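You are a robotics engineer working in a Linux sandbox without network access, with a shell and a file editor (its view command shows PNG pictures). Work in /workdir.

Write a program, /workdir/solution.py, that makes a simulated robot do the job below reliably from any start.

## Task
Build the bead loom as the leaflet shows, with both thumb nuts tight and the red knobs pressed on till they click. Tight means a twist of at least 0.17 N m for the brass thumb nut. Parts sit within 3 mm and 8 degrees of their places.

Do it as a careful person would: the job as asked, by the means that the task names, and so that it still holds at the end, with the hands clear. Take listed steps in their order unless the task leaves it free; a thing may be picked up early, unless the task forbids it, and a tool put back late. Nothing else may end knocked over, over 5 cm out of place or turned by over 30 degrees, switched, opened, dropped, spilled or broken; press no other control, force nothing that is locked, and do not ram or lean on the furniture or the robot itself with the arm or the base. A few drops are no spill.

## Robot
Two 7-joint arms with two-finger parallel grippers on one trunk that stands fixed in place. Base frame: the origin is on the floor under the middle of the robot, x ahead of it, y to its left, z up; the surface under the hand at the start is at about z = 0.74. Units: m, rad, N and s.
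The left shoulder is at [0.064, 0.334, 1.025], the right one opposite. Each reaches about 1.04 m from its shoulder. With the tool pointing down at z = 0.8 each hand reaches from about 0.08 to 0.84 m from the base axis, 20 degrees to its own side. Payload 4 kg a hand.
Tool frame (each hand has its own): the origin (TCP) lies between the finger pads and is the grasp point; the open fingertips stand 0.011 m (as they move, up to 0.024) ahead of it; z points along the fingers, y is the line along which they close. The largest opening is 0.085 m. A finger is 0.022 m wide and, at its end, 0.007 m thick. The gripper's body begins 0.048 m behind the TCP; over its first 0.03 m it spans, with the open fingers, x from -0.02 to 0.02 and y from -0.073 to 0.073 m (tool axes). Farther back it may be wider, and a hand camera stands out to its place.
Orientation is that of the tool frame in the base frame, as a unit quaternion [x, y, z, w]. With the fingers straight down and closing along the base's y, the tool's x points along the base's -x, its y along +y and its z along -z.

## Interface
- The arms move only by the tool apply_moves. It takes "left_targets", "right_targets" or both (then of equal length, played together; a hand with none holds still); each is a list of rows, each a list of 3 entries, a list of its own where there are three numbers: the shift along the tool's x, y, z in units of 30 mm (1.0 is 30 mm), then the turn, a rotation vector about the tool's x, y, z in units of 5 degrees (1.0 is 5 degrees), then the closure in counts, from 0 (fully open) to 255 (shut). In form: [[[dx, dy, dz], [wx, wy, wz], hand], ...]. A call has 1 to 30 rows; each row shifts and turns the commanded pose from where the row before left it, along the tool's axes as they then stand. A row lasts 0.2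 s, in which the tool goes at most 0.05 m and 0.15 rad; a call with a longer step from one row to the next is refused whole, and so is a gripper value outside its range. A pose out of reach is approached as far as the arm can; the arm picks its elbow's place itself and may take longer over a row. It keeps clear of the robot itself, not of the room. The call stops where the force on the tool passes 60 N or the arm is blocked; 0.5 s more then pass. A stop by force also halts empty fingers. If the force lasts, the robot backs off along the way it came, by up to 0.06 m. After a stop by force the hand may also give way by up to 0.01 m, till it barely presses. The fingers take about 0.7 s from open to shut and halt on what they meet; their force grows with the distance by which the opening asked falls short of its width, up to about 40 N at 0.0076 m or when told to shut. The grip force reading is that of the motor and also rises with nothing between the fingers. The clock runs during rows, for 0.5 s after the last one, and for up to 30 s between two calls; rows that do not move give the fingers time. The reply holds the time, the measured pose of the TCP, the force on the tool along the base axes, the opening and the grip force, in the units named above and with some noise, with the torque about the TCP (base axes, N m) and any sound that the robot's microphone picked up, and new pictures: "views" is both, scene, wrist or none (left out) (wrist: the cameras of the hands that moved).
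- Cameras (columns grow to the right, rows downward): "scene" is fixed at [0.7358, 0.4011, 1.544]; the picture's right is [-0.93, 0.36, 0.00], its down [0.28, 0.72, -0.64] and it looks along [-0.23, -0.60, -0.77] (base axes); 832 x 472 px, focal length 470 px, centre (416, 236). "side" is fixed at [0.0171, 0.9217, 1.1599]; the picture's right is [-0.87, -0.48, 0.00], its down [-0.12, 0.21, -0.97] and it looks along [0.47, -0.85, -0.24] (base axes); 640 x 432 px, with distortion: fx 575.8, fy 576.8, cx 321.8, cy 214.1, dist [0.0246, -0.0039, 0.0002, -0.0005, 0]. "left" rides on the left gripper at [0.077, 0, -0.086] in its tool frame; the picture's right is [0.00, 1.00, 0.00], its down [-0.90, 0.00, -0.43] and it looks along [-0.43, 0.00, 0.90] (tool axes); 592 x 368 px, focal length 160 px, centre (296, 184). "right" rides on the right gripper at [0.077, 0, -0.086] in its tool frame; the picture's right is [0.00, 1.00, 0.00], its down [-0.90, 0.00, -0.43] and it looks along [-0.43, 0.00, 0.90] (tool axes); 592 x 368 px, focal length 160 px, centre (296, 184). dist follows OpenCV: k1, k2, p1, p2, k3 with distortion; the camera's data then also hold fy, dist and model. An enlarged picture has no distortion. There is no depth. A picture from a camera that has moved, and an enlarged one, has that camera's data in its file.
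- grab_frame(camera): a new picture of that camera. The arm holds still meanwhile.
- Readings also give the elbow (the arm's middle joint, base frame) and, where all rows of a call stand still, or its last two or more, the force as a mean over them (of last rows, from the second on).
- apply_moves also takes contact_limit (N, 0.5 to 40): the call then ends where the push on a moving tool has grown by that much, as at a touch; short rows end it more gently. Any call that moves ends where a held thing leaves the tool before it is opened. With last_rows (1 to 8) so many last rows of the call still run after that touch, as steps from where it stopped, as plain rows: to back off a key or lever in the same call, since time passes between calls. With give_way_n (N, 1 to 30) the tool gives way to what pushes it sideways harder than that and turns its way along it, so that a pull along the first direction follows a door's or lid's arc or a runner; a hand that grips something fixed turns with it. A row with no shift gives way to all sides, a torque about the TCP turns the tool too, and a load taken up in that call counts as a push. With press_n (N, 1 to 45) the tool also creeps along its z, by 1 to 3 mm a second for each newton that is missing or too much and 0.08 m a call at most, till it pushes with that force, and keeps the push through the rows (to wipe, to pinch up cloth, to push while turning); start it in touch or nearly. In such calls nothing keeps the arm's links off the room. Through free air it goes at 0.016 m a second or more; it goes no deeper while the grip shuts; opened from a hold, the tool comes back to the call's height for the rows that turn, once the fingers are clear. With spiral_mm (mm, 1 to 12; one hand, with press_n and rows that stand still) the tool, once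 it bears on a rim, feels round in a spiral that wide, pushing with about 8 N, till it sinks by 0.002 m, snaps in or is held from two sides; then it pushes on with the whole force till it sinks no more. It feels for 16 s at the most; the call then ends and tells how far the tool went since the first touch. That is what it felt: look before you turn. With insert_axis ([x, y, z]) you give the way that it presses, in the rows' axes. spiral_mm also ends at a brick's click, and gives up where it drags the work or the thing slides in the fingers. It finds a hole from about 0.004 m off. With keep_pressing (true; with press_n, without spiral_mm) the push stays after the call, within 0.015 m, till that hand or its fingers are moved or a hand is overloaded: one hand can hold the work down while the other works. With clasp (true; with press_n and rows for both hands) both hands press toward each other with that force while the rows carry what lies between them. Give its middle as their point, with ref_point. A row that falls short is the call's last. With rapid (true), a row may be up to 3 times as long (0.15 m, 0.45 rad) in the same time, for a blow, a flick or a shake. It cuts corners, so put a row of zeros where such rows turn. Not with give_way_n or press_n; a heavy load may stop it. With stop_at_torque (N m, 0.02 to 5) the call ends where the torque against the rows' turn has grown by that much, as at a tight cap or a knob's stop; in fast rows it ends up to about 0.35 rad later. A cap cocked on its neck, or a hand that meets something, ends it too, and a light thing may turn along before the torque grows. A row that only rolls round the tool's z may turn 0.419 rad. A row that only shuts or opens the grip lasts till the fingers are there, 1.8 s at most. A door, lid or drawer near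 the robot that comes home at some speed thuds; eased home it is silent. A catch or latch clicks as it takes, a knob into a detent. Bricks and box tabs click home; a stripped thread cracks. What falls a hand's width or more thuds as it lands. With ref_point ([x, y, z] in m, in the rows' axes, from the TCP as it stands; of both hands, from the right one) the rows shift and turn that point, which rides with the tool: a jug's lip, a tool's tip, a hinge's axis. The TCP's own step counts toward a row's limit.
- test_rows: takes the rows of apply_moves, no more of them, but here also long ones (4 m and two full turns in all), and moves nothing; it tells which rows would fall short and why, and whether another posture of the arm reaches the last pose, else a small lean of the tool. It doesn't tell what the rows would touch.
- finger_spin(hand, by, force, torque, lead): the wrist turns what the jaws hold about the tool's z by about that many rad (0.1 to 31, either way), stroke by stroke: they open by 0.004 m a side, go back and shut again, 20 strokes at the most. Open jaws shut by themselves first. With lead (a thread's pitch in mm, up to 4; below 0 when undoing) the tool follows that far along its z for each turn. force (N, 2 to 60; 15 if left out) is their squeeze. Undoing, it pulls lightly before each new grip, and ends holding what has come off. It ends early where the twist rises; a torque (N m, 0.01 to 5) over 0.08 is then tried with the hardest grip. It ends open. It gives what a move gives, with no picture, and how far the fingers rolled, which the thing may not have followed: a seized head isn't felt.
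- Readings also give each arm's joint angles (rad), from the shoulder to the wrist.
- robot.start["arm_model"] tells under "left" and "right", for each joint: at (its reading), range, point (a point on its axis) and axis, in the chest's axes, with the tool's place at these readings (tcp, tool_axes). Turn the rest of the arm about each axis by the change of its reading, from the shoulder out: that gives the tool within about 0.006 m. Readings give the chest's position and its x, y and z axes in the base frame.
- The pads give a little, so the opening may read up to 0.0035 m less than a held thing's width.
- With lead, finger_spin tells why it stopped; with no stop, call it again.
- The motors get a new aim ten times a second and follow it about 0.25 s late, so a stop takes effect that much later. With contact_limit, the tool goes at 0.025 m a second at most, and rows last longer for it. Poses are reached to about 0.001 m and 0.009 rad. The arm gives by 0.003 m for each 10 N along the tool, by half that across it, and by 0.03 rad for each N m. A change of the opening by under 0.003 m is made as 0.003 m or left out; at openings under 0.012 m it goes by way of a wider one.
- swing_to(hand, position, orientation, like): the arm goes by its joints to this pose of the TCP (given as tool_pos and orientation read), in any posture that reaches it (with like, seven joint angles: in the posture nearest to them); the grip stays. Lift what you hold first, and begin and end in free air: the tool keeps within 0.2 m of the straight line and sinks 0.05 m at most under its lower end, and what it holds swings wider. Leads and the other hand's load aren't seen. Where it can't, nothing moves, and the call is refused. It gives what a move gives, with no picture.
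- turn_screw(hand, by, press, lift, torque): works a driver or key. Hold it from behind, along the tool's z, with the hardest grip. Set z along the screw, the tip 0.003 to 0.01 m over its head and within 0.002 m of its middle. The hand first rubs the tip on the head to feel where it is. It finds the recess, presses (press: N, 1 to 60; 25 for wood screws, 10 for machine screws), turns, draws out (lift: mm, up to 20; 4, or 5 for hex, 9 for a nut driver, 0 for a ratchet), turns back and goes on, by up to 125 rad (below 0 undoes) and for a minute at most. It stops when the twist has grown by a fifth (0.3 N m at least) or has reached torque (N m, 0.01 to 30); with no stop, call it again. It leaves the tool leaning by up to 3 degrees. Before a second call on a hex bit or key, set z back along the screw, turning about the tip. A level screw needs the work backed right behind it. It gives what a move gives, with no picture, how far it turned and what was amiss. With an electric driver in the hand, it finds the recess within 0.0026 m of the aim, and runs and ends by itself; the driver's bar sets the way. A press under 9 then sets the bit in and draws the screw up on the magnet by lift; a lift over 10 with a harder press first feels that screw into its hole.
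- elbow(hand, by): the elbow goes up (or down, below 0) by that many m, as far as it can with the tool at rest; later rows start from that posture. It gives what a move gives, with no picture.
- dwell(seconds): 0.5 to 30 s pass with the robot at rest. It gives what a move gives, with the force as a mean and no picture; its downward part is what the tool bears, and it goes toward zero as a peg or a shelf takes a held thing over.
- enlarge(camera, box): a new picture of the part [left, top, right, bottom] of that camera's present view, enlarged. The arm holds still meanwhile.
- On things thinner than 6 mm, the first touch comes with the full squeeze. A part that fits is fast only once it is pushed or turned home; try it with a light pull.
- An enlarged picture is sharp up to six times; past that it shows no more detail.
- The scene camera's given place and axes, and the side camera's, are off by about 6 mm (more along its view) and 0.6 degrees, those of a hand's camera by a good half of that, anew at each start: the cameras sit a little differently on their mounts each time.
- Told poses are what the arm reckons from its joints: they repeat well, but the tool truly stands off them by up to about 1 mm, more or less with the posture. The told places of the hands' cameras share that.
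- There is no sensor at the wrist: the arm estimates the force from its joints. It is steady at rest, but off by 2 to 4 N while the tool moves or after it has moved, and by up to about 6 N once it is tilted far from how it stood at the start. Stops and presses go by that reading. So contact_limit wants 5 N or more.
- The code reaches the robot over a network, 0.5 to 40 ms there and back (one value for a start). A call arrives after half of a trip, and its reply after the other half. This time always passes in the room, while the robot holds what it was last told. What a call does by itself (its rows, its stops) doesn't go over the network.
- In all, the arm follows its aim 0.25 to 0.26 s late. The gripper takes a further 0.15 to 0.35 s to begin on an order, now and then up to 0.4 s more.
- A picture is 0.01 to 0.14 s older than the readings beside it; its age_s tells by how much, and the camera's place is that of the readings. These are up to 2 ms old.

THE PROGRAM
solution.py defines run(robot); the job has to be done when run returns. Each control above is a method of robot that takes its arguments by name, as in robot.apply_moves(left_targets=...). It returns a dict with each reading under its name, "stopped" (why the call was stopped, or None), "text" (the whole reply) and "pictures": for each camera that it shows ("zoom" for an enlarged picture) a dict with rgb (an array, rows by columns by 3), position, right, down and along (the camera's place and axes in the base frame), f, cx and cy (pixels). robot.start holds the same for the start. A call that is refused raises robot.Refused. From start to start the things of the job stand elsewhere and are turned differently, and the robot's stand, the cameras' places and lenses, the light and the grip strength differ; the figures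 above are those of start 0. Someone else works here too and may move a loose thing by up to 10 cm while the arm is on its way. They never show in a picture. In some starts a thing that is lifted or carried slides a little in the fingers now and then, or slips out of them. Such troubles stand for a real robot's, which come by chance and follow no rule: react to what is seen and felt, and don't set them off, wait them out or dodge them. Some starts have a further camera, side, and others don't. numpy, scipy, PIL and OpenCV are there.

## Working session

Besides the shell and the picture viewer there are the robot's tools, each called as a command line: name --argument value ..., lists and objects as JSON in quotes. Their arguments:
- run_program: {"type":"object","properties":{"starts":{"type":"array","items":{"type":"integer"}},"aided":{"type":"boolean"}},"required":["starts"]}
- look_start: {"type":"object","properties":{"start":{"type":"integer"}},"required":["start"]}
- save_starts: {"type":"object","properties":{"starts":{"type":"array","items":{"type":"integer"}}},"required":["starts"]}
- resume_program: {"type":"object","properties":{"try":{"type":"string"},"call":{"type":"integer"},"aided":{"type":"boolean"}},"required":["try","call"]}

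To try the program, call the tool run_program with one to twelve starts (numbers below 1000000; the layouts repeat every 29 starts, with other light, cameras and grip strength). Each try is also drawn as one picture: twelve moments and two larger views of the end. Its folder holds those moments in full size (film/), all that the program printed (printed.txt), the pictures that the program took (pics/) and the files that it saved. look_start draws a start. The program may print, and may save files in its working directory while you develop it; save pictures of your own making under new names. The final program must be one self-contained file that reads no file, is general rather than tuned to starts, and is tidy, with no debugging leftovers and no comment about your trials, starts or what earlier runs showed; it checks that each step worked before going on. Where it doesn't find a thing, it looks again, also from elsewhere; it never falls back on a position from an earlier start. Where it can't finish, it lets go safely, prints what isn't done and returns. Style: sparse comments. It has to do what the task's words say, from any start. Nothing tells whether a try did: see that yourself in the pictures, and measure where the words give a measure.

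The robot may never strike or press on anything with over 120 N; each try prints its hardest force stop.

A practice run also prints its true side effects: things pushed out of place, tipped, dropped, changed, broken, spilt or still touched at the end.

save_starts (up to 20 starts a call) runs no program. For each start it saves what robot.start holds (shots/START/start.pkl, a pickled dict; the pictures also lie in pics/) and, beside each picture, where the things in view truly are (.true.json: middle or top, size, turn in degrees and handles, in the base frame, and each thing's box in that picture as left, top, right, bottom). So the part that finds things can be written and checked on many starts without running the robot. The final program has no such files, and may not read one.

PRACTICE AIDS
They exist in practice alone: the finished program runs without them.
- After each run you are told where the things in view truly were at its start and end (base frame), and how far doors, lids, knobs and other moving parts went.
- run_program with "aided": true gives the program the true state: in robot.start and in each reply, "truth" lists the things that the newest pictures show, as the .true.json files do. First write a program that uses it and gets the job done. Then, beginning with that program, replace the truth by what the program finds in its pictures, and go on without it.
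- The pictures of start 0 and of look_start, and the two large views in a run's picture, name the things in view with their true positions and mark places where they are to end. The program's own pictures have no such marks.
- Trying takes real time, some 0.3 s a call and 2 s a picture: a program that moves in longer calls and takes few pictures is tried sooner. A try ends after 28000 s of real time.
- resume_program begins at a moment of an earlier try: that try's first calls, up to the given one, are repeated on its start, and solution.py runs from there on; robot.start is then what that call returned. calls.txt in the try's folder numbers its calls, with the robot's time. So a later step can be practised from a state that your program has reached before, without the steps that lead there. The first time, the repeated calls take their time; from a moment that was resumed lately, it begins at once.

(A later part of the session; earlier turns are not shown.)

```bash
cd /workdir && ls && wc -l src/* && cat mk.sh && cat src/a_head.py src/b_shot.py
```

```text
__pycache__
dev
mk.sh
pics
runs
shots
solution.py
src
src_v1
src_v2
start0
tmp
  103 src/a_head.py
   66 src/b_shot.py
  189 src/c_survey.py
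  208 src/d_fit.py
  224 src/e_arm.py
  146 src/f_parts.py
  310 src/g_bench.py
  151 src/h_hands.py
  285 src/i_build.py
 1682 total
#!/bin/bash
cd /workdir
cat src/[a-y]_*.py > solution.py
if [ "$1" != final ]; then cat dev/harness.py $1 >> solution.py; fi
python3 -m py_compile solution.py
"""Builds the bead loom: spacers, combs, rollers, plain side, nuts, discs, knobs."""
import collections
import itertools

import cv2
import numpy as np
from scipy import ndimage
from scipy.spatial import cKDTree
from scipy.spatial.transform import Rotation

MM = 0.001
TABLE = 0.74
UP = np.array([0.0, 0.0, 1.0])


class Trouble(Exception):
    """A step did not work out."""


# ---------------------------------------------------------------- geometry

def frame(p=(0, 0, 0), R=None):
    T = np.eye(4)
    T[:3, 3] = p
    if R is not None:
        T[:3, :3] = R
    return T


def turn(vector):
    return Rotation.from_rotvec(vector).as_matrix()


def turn_of(R):
    return Rotation.from_matrix(R).as_rotvec()


def flat(x, y, z, yaw=0.0):
    return frame((x, y, z), turn(UP * yaw))


def yaw_of(T):
    return np.arctan2(T[1, 0], T[0, 0])


def tilt_of(T):
    return np.arccos(np.clip(T[2, 2], -1, 1))


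def carry(T, P):
    return np.asarray(P) @ T[:3, :3].T + T[:3, 3]


def shifted(T, by):
    return frame(T[:3, 3] + by, T[:3, :3])


def nudged(T, step):
    return T @ frame(step[:3], turn(step[3:]))


def swung(R, axis):
    """The attitude R, turned the shortest way till its z lies along axis."""
    across = np.cross(R[:, 2], unit(axis))
    return turn(unit(across) * np.arcsin(min(norm(across), 1))) @ R


def wrap(angle):
    return (angle + np.pi) % (2 * np.pi) - np.pi


def unit(v):
    return v / (np.linalg.norm(v, axis=-1, keepdims=True) + 1e-12)


inv = np.linalg.inv
norm = np.linalg.norm


def fingertip(width):
    """How far the fingertips stand ahead of the TCP at this opening."""
    return np.sqrt(0.057 ** 2 - (width / 2 - 0.0058) ** 2) - 0.033


def hand_blocks(width):
    """The hand as tapered blocks in the tool frame, eight corners each."""
    tip, h = fingertip(width), width / 2

    def block(x, near, far):
        return np.array([(a, b, z) for y0, y1, z in (near, far) for a in x for b in (y0, y1)])

    finger = [block((-0.011, 0.011), (h, h + 0.008, tip), (h, h + 0.015, tip - 0.012)),
              block((-0.011, 0.011), (h, h + 0.015, tip - 0.012), (h, h + 0.015, tip - 0.038)),
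              block((-0.014, 0.014), (h + 0.006, h + 0.016, tip - 0.032), (h, h + 0.031, tip - 0.043)),
              block((-0.019, 0.019), (h, h + 0.031, tip - 0.041), (0.005, 0.064 + 0.1 * width, -0.09))]
    return finger + [b * (1, -1, 1) for b in finger] + [
        block((-0.017, 0.017), (-0.02, 0.02, -0.046), (-0.045, 0.045, -0.075)),
        block((-0.04, 0.04), (-0.04, 0.04, -0.092), (-0.048, 0.048, -0.26)),
        block((-0.062, -0.033), (-0.017, 0.017, -0.078), (-0.017, 0.017, -0.12)),
        block((0.06, 0.097), (-0.016, 0.016, -0.079), (-0.016, 0.016, -0.115)),
        block((0.03, 0.078), (-0.047, 0.047, -0.133), (-0.047, 0.047, -0.16))]


# ---------------------------------------------------------------- pictures

class Shot:
    """A hand camera's picture. The arm's mount correction applies to it at all times."""

    def __init__(self, picture, arm):
        self.rgb = np.asarray(picture["rgb"], np.float32)
        self.f = picture["f"]
        self.centre = np.array([picture["cx"], picture["cy"]]) - 0.5
        axes = np.array([picture[k] for k in ("right", "down", "along")]).T
        self.told = frame(picture["position"], Rotation.from_matrix(axes).as_matrix())
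        self.arm, self.tool, self.width = arm, arm.pose, arm.width
        self.size = np.array(self.rgb.shape[1::-1])
        self.smooth = cv2.GaussianBlur(self.rgb, (0, 0), 0.8)
        self.clear = self.past_fingers(1.0 * MM if arm.calibrated else 6 * MM)

    @property
    def pose(self):
        return self.told @ self.arm.mount

    @property
    def eye(self):
        return self.pose[:3, 3]

    def pixels(self, P):
        return P[..., :2] / np.maximum(P[..., 2:], 0.01) * self.f + self.centre

    def project(self, P):
        return self.pixels(carry(inv(self.pose), P))

    def on_level(self, uv, z):
        uv = (np.asarray(uv, float) - self.centre) / self.f
        ray = np.concatenate([uv, np.ones_like(uv[..., :1])], -1) @ self.pose[:3, :3].T
        return self.eye + ray * ((z - self.eye[2]) / ray[..., 2])[..., None]

    def level_map(self, z):
        """Homography from (x, y) on the level z to pixels."""
        K = np.array([[self.f, 0, self.centre[0]], [0, self.f, self.centre[1]], [0, 0, 1]])
        return K @ inv(self.pose)[:3] @ np.array([[1, 0, 0], [0, 1, 0], [0, 0, z], [0, 0, 1]])

    def cover(self, corners):
        """1 where the picture shows the block with these corners, else 0."""
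        hull = cv2.convexHull(self.project(corners).astype(np.int32))
        return cv2.fillConvexPoly(np.zeros(self.rgb.shape[:2], np.uint8), hull, 1)

    def past_fingers(self, margin):
        blocks = [block + margin * np.sign(block - block.mean(0)) for block in hand_blocks(self.width)[:9]]
        return 1 - np.max([self.cover(carry(self.tool, block)) for block in blocks], 0)

    def past_load(self):
        load = self.arm.load
        if load:
            self.clear &= 1 - self.cover(load.corners(self.tool @ load.in_hand))
        return self

    def shows(self, uv, border=3):
        inside = ((uv > border) & (uv < self.size - 1 - border)).all(-1)
        at = np.clip(np.rint(uv), 0, self.size - 1).astype(int)
        return inside & (self.clear[at[..., 1], at[..., 0]] > 0)

    def colours(self, uv):
        at = [uv[..., 1], uv[..., 0]]
        return np.stack([ndimage.map_coordinates(self.smooth[..., k], at, order=1, mode="nearest")
                         for k in range(3)], -1)
```

```bash
cd /workdir && cat src/c_survey.py src/d_fit.py
```

```text
def ramp(v, zero, one):
    return np.clip((v - zero) / (one - zero), 0, 1)


def likeness(rgb, white, material):
    """0 to 1: how much a colour looks like the material, given the table's colour."""
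    c = np.log((rgb + 4) / (white + 4))
    warm, yellow, light = c[..., 0] - c[..., 1], c[..., 1] - c[..., 2], c[..., 0]
    tint = np.hypot(warm, yellow)
    if material == "table":
        return ramp(tint, 0.13, 0.07) * ramp(light, -0.6, -0.35)
    if material == "black":
        return ramp(tint, 0.22, 0.12) * ramp(light, -0.35, -0.65)
    if material == "steel":
        return ramp(tint, 0.2, 0.1)
    if material == "red":
        return ramp(warm - yellow, 0.15, 0.4)
    brass = ramp(yellow - warm, 0.2, 0.36)
    if material == "brass":
        return np.maximum(brass, ramp(light + 0.5 * yellow, 0.05, 0.15) * ramp(warm, 0.06, 0.03))
    wood = ramp(yellow, 0.08, 0.18) * ramp(warm - yellow, 0.15, 0.03) * ramp(warm, -0.02, 0.04) * (1 - brass)
    if material == "wood":
        return wood
    dark = ramp(warm - 0.2 * light, 0.22, 0.3)
    return wood * (dark if material == "oak" else 1 - dark)


# ---------------------------------------------------------------- the table from above

CELL = 2.5 * MM
CORNER = np.array([0.15, -0.9])
GRID = (380, 520)
GRID_MAP = np.array([[0, CELL, CORNER[0]], [CELL, 0, CORNER[1]], [0, 0, 1]])
GRID_XY = CORNER + CELL * np.stack(np.indices(GRID), -1)


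def cell(P):
    ij = np.clip(np.rint((np.asarray(P)[..., :2] - CORNER) / CELL), 0, np.array(GRID) - 1).astype(int)
    return ij[..., 0], ij[..., 1]


def box_distance(xy, centre, yaw, length, width):
    local = (xy - centre[:2]) @ turn(UP * yaw)[:2, :2]
    out = np.abs(local) - (length / 2, width / 2)
    return norm(np.maximum(out, 0), axis=-1) + np.minimum(out.max(-1), 0)


def table_colour(shot):
    spots = np.concatenate([GRID_XY[70:240:4, 60:420:4], np.full((43, 90, 1), TABLE)], -1)
    uv = shot.project(spots.reshape(-1, 3))
    uv = uv[shot.shows(uv)]
    return np.median(shot.colours(uv), 0) if len(uv) > 200 else shot.arm.white


def backdrop(shot, white):
    """The table's colour as it varies over the picture."""
    weight = (likeness(shot.smooth, white, "table") * shot.clear)[..., None]
    mean = cv2.blur(np.dstack([shot.smooth * weight, weight]), (int(0.3 * shot.f),) * 2)
    return (mean[..., :3] + 0.02 * white) / (mean[..., 3:] + 0.02)


def peaks(score, least, apart):
    score, found = score.copy(), []
    while score.max() > least and len(found) < 8:
        at = np.unravel_index(score.argmax(), score.shape)
        found.append((float(score[at]), at))
        score[norm(GRID_XY - GRID_XY[at], axis=-1) < apart] = -9
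    return found


class Survey:
    """Pictures of the table, merged on a grid."""

    def __init__(self, shots, white=None):
        self.shots = shots
        self.whites = [table_colour(s) if white is None else white for s in shots]
        self.kept = {}

    def layers(self, material):
        """For each picture: how much each pixel looks like the material, and whether it counts."""
        if material not in self.kept:
            self.kept[material] = [
                np.dstack([likeness(s.smooth, backdrop(s, white), material) * s.clear, s.clear]).astype(np.float32)
                for s, white in zip(self.shots, self.whites)]
        return self.kept[material]

    def mark_strays(self, things):
        """Adds the material "stray": whatever is neither the table nor one of these things."""
        self.kept["stray"] = []
        for i, shot in enumerate(self.shots):
            usual, clear = self.layers("table")[i][..., 0], shot.clear
            for thing in things:
                cover = shot.cover(thing.corners())
                if thing.body.slabs:
                    usual = np.maximum(usual, cover * self.layers("wood")[i][..., 0])
                else:
                    clear = clear * (1 - cover)
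            self.kept["stray"].append(np.dstack([(1 - usual) * clear, clear]).astype(np.float32))

    def mosaic(self, material, height):
        total = np.zeros(GRID + (2,))
        for shot, layer in zip(self.shots, self.layers(material)):
            seen = cv2.warpPerspective(layer, shot.level_map(TABLE + height) @ GRID_MAP, GRID[::-1],
                                       flags=cv2.INTER_LINEAR | cv2.WARP_INVERSE_MAP)
            drop = shot.eye[2] - TABLE - height
            away = GRID_XY - shot.eye[:2]
            ahead = away @ shot.pose[:2, 2] - drop * shot.pose[2, 2] > 0.02
            total += seen * (ahead / (1 + (away ** 2).sum(-1) / drop ** 2) ** 3)[..., None]
        return (total[..., 0] / (total[..., 1] + 0.002)).astype(np.float32)

    @staticmethod
    def match(inside, around, distance):
        core, rim = distance < -1 * MM, (distance > 6 * MM) & (distance < 12 * MM)
        return (cv2.filter2D(inside, -1, (core / core.sum()).astype(np.float32))
                * cv2.filter2D(around, -1, (rim / rim.sum()).astype(np.float32)))

    def rounds(self, material, radius, height, floor=0.0, bare=1.0):
        """Round things: (score, pose), best first. bare is the weight given to bare table about them."""
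        patch = CELL * (np.stack(np.indices((31, 31)), -1) - 15)
        inside = self.mosaic(material, floor + 0.7 * height)
        around = (1 - bare + bare * self.mosaic("table", 0.5 * height)) * (1 - inside)
        score = self.match(inside, around, norm(patch, axis=-1) - radius)
        return [(s, flat(*GRID_XY[at], TABLE + floor)) for s, at in peaks(score, 0.15, 0.02)]

    def bars(self, material, length, width, height, least=0.35):
        """Oblong things: (score, pose), best first."""
        inside = self.mosaic(material, height)
        half = int((length / 2 + 0.02) / CELL)
        patch = CELL * (np.stack(np.indices((2 * half + 1,) * 2), -1) - half)
        yaws = np.arange(0, np.pi, 0.009 / length)
        scores = np.array([self.match(inside, 1 - inside, box_distance(patch, np.zeros(2), yaw, length, width))
                           for yaw in yaws])
        return [(s, flat(*GRID_XY[at], TABLE, yaws[scores[:, at[0], at[1]].argmax()]))
                for s, at in peaks(scores.max(0), least, 0.3 * length)]

    def refine(self, thing, screens=(), askew=False):
        """The thing's rough pose made exact, and the share of its outline that the nearest pictures show there."""
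        shots = sorted(self.shots, key=lambda shot: norm(shot.eye - thing.middle))[:4]
        pose, about = thing.pose, thing.level_frame()
        if thing.length > 0.05:
            lifts, dips = (np.arange(0, 17, 4), span(27, 9) / thing.length) if askew else ((0,), (0,))
            stages = [sweep(y=span(8, 1), z=lifts, pitch=dips, yaw=span(10, 2) / thing.length), sweep(span(30, 1))]
        elif thing.height > 0.05 and askew:
            about, stages = pose, [sweep(z=(0, 3, 6), roll=span(300, 20), pitch=span(300, 20))]
        else:
            stages = [sweep(span(8, 1), span(8, 1), (0, 3, 6) if askew else (0,))]
        for steps in stages:
            pose = search(thing.body, pose, shots, steps, screens, about)
        return fit(thing.body, pose, shots, ASKEW if askew else ON_TABLE, screens, about, (5, 3, 2)[not askew:])[:2]

    def heights(self):
        """Height of whatever stands on the table, by matching each picture with its neighbours."""
        top = min(s.eye[2] for s in self.shots)
        levels = top - 1 / np.linspace(1 / (top - TABLE + 0.02), 1 / (top - TABLE - 0.22), 80)
        grey = [np.log(s.smooth.mean(2) + 30) for s in self.shots]
        detail = [g - cv2.GaussianBlur(g, (0, 0), 3) for g in grey]
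        clear = [cv2.erode(s.clear, np.ones((13, 13), np.uint8)) for s in self.shots]
        detail = [d * c for d, c in zip(detail, clear)]
        clouds = []
        for i, shot in enumerate(self.shots):
            power = cv2.blur(detail[i] ** 2, (9, 9))
            on_table = shot.on_level(np.stack(np.indices(power.shape)[::-1], -1), TABLE)[..., 0] > 0.3
            at = np.nonzero((power > 0.012 ** 2) & (np.abs(detail[i]) > 0.015) & on_table)
            agree = []
            for z in levels:
                both = []
                for j in range(max(0, i - 2), min(len(self.shots), i + 3)):
                    if j != i:
                        other = cv2.warpPerspective(
                            detail[j], self.shots[j].level_map(z) @ inv(shot.level_map(z)), tuple(shot.size),
                            flags=cv2.INTER_LINEAR | cv2.WARP_INVERSE_MAP)
                        both.append(2 * cv2.blur(other * detail[i], (9, 9))[at]
                                    / (power[at] + cv2.blur(other ** 2, (9, 9))[at]))
                agree.append(np.sort(both, 0)[-2:].mean(0))
            agree = np.array(agree)
            best = agree.argmax(0)
            rival = np.where(np.abs(np.arange(len(levels))[:, None] - best) > 5, agree, -1).max(0)
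            sure = (agree.max(0) > 0.72) & (agree.max(0) > rival + 0.1)
            clouds.append(shot.on_level(np.stack(at[::-1], -1)[sure], levels[best[sure]]))
        heights = np.zeros(GRID, np.float32)
        trees = [cKDTree(cloud) for cloud in clouds]
        for cloud in clouds:
            cloud = cloud[cloud[:, 2] > TABLE + 0.008]
            support = sum(np.minimum(t.query_ball_point(cloud, 0.008, return_length=True), 3) for t in trees)
            cloud = cloud[support >= 8]
            np.maximum.at(heights, cell(cloud), cloud[:, 2] - TABLE)
        return heights


# ---------------------------------------------------------------- shapes and edge fitting

ON_TABLE = (5, 5, 0.15, 0.3, 0.3, 30)
ASKEW = (5, 5, 5, 100, 100, 100)


class Body:
    """A part made of upright cylinders (x, y, r, z0, z1, material), slabs (length, width, z0, z1, material)
    and holes (x, y, r, z, material). Given in mm, with the origin under its middle."""

    def __init__(self, cylinders=(), slabs=(), holes=()):
        self.cylinders, self.slabs, self.holes = (
            [tuple(v * MM for v in item[:-1]) + item[-1:] for item in items] for items in (cylinders, slabs, holes))

    def hides(self, eye, P):
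        """Which points lie behind the body, seen from the eye."""
        ray = P - eye
        ray[np.abs(ray) < 1e-9] = 1e-9
        hidden = np.zeros(len(P), bool)
        slack = 0.15 * MM

        def between(axis, low, high):
            return np.sort([(low + slack - eye[axis]) / ray[:, axis], (high - slack - eye[axis]) / ray[:, axis]], 0)

        for x, y, r, z0, z1, _ in self.cylinders:
            start = eye[:2] - (x, y)
            a, b = (ray[:, :2] ** 2).sum(1), ray[:, :2] @ start
            root = np.sqrt(np.maximum(b * b - a * (start @ start - (r - slack) ** 2), 0))
            enter, leave = between(2, z0, z1)
            hidden |= np.maximum(enter, (-b - root) / a).clip(0) < np.minimum(leave, (root - b) / a).clip(None, 1)
        for length, width, z0, z1, _ in self.slabs:
            spans = np.array([between(0, -length / 2, length / 2), between(1, -width / 2, width / 2),
                              between(2, z0, z1)])
            hidden |= spans[:, 0].max(0).clip(0) < spans[:, 1].min(0).clip(None, 1)
        return hidden

    def outline(self, eye):
        """Visible edge points with their tangents, the way out of the material, and the material."""
        edges = []

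        def add(P, along, out, material):
            edges.append((P, np.broadcast_to(along, P.shape), np.broadcast_to(out, P.shape),
                          np.full(len(P), material)))

        def spokes(r):
            angle = np.linspace(0, 2 * np.pi, int(24 + r / (0.25 * MM)), endpoint=False)
            return np.stack([np.cos(angle), np.sin(angle), 0 * angle], 1)

        for x, y, r, z0, z1, material in self.cylinders:
            out = spokes(r)
            P = out * r + (x, y, 0)
            facing = ((eye - P) * out).sum(1) > 0
            for z, keep in ((z1, facing != (eye[2] > z1)), (z0, facing != (eye[2] < z0))):
                add(P[keep] + UP * z, np.cross(UP, out[keep]), out[keep] + UP * np.sign(2 * z - z0 - z1), material)
            away = np.array([eye[0] - x, eye[1] - y, 0])
            if norm(away) > r:
                steep = norm(away) / norm(eye - (x, y, z1))
                heights = np.linspace(z0, z1, int((z1 - z0) * steep / (0.8 * MM)) + 2)[1:-1]
                for side in (-1, 1):
                    out = turn(UP * side * np.arccos(r / norm(away))) @ unit(away)
                    add(out * r + (x, y, 0) + heights[:, None] * UP, UP, out, material)
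        for length, width, z0, z1, material in self.slabs:
            for out in np.array([(1.0, 0, 0), (-1, 0, 0), (0, 1, 0), (0, -1, 0)]):
                reach, span = (length / 2, width / 2) if out[0] else (width / 2, length / 2)
                along = np.cross(UP, out)
                steps = np.linspace(7 * MM - span, span - 7 * MM, 24 if out[0] else int(span / (1.5 * MM)))
                P = out * reach + steps[:, None] * along
                add(P + UP * z1, along, out, material)
                if eye @ out - reach > 0.25 * (eye[2] - z1):
                    add(P[::3] + UP * z0, along, out, material)
        for x, y, r, z, material in self.holes:
            out = spokes(r)
            add(out * r + (x, y, z), np.cross(UP, out), -out, material)
        P, along, out, material = (np.concatenate(column) for column in zip(*edges))
        seen = ~self.hides(eye, P)
        return P[seen], along[seen], out[seen], material[seen]


class Pads:
    """The grey front faces of the open fingers' pads, in the tool frame."""
    FACES = [np.array([(11, 49.15, -26), (11, 49.15, 7.4), (11, 44.05, 7.4), (11, 44.05, -26)]) * (MM, side * MM, MM)
             for side in (-1, 1)]

    def outline(self, eye):
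        edges = [(p + t * (q - p), unit(q - p), p + q - 2 * face.mean(0))
                 for face in self.FACES for p, q in zip(face, face[1:]) for t in np.linspace(0.15, 0.85, 20)]
        return *np.array(edges).transpose(1, 0, 2), np.full(len(edges), "steel")


class Trace:
    """A body's outline at some pose in one shot. screens: (body, pose) of what may stand in front of it."""

    def __init__(self, shot, body, pose, screens=()):
        P, along, out, material = body.outline(carry(inv(pose), shot.eye))
        uv = shot.project(carry(pose, P))
        tangent = unit(shot.project(carry(pose, P + 1e-5 * along)) - uv)
        normal = tangent[:, ::-1] * (1, -1)
        normal *= np.sign(((shot.project(carry(pose, P + 1e-5 * out)) - uv) * normal).sum(1))[:, None]
        seen = shot.shows(uv, 6)
        for screen, at in screens:
            seen &= ~screen.hides(carry(inv(at), shot.eye), carry(inv(at) @ pose, P))
        self.shot, self.P, self.uv = shot, P[seen], uv[seen]
        self.normal, self.material = normal[seen], material[seen]

    def fitting(self, colours):
        match = np.zeros(colours.shape[:-1])
        for material in set(self.material):
            own = self.material == material
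            match[own] = likeness(colours[own], self.shot.arm.white, material)
        return match

    def rate(self, poses):
        """Summed edge evidence for each of the poses."""
        view = inv(self.shot.pose) @ poses
        uv = self.shot.pixels(np.einsum("kij,nj->nki", view[:, :3, :3], self.P) + view[:, :3, 3])
        inner, outer = (self.shot.smooth[at[..., 1], at[..., 0]] for at in (
            np.clip(np.rint(uv + side * 2.2 * self.normal[:, None]), 0, self.shot.size - 1).astype(int)
            for side in (-1, 1)))
        contrast = norm(inner - outer, axis=-1)
        return (contrast / (contrast + 20) * (0.3 + 0.7 * self.fitting(inner))).sum(0)

    def snap(self, reach):
        """Finds the picture's edge within reach pixels of each outline point."""
        steps = np.arange(-reach - 2.5, reach + 2.51, 0.5)
        profile = self.shot.colours(self.uv[:, None] + steps[:, None] * self.normal[:, None])
        slope = norm(profile[:, 6:-2] - profile[:, 2:-6], axis=-1)
        left, mid, right = slope[:, :-2], slope[:, 1:-1], slope[:, 2:]
        steps = steps[5:-5]
        merit = (mid / (mid + 15) * (0.4 + 0.6 * self.fitting(profile[:, :-10]))
                 * (1 - 0.4 * (steps / reach) ** 2) * ((mid >= left) & (mid > right) & (mid > 4)))
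        at = np.arange(len(merit)), merit.argmax(1)
        fine = 0.25 * (right[at] - left[at]) / np.maximum(2 * mid[at] - left[at] - right[at], 1e-3)
        self.edge = self.uv + (steps[at[1]] + fine.clip(-0.25, 0.25))[:, None] * self.normal
        self.weight = (merit[at] > 0) * mid[at] / (mid[at] + 8)
        return self

    def miss(self, pose):
        return ((self.shot.project(carry(pose, self.P)) - self.edge) * self.normal).sum(1)

    def weeded(self, pose):
        self.weight = self.weight * (np.abs(self.miss(pose)) < 1)
        return self


def solve(miss, weight, x, spread, width):
    """Robust least squares; x is held to zero by the given spreads."""
    for _ in range(5):
        r = miss(x)
        J = np.stack([(miss(x + d) - r) / 1e-6 for d in 1e-6 * np.eye(len(x))], 1) * spread
        w = weight * np.maximum(1 - (r / width) ** 2, 0) ** 2
        x = x - spread * np.linalg.solve(J.T @ (J * w[:, None]) + np.eye(len(x)), J.T @ (w * r) + x / spread)
    return x


def search(body, pose, shots, steps, screens=(), about=None):
    """The best of the poses that the steps lead to: shifts and turns in the frame about, else in the body's."""
    about = pose if about is None else about
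    poses = np.tile(np.eye(4), (len(steps), 1, 1))
    poses[:, :3, 3], poses[:, :3, :3] = steps[:, :3], turn(steps[:, 3:])
    poses = about @ poses @ inv(about) @ pose
    traces = [Trace(shot, body, pose, screens) for shot in shots]
    score = np.concatenate([sum(t.rate(poses[i:i + 500]) for t in traces) for i in range(0, len(poses), 500)])
    return poses[score.argmax()] if score.any() else pose


def span(reach, pitch):
    return np.arange(-reach, reach + pitch / 2, pitch)


def sweep(x=(0,), y=(0,), z=(0,), roll=(0,), pitch=(0,), yaw=(0,)):
    """All combinations of these shifts (mm) and turns (mrad)."""
    return np.array(list(itertools.product(x, y, z, roll, pitch, yaw))) * MM


def fit(body, pose, shots, spread, screens=(), about=None, reaches=(6, 3, 2)):
    """Draws the body's outline onto the edges. Gives the pose, the share of the outline found, the traces."""
    about = pose if about is None else about
    x, spread, rest = np.zeros(6), np.asarray(spread) * MM, inv(about) @ pose
    for reach in reaches:
        traces = [Trace(shot, body, nudged(about, x) @ rest, screens) for shot in shots]
        traces = [t.snap(reach) for t in traces if len(t.P) > 8]
        if not traces:
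            return pose, 0.0, []

        def miss(step):
            at = nudged(about, step) @ rest
            return np.concatenate([t.miss(at) for t in traces])

        weight = np.concatenate([t.weight for t in traces])
        x = solve(miss, weight, x, spread, 1.2 * reach)
    slack = max(1, 0.2 * MM * shots[0].f / norm(shots[0].eye - about[:3, 3]))
    return nudged(about, x) @ rest, float(np.mean((np.abs(miss(x)) < slack) * ramp(weight, 0.35, 0.55))), traces


def fit_mount(arm, pose, traces, pads=()):
    """Finds where the camera truly sits on the hand, from one board seen from many sides and from the pads."""
    def miss(x):
        arm.mount = nudged(np.eye(4), x[:6])
        at = nudged(pose, x[6:])
        return np.concatenate([t.miss(at) for t in traces] + [t.miss(t.shot.tool) for t in pads])

    weight = np.concatenate([0.02 * t.weight for t in traces] + [0.2 * t.weight for t in pads])
    x = np.zeros(12)
    for width in (200, 30, 8):
        x = solve(miss, weight, x, np.array([3, 3, 5, 6, 6, 6, 20, 20, 1, 0.3, 0.3, 50]) * MM, width)
    return nudged(pose, x[6:]), float(np.percentile(np.abs(miss(x))[weight > 0], 90))
```

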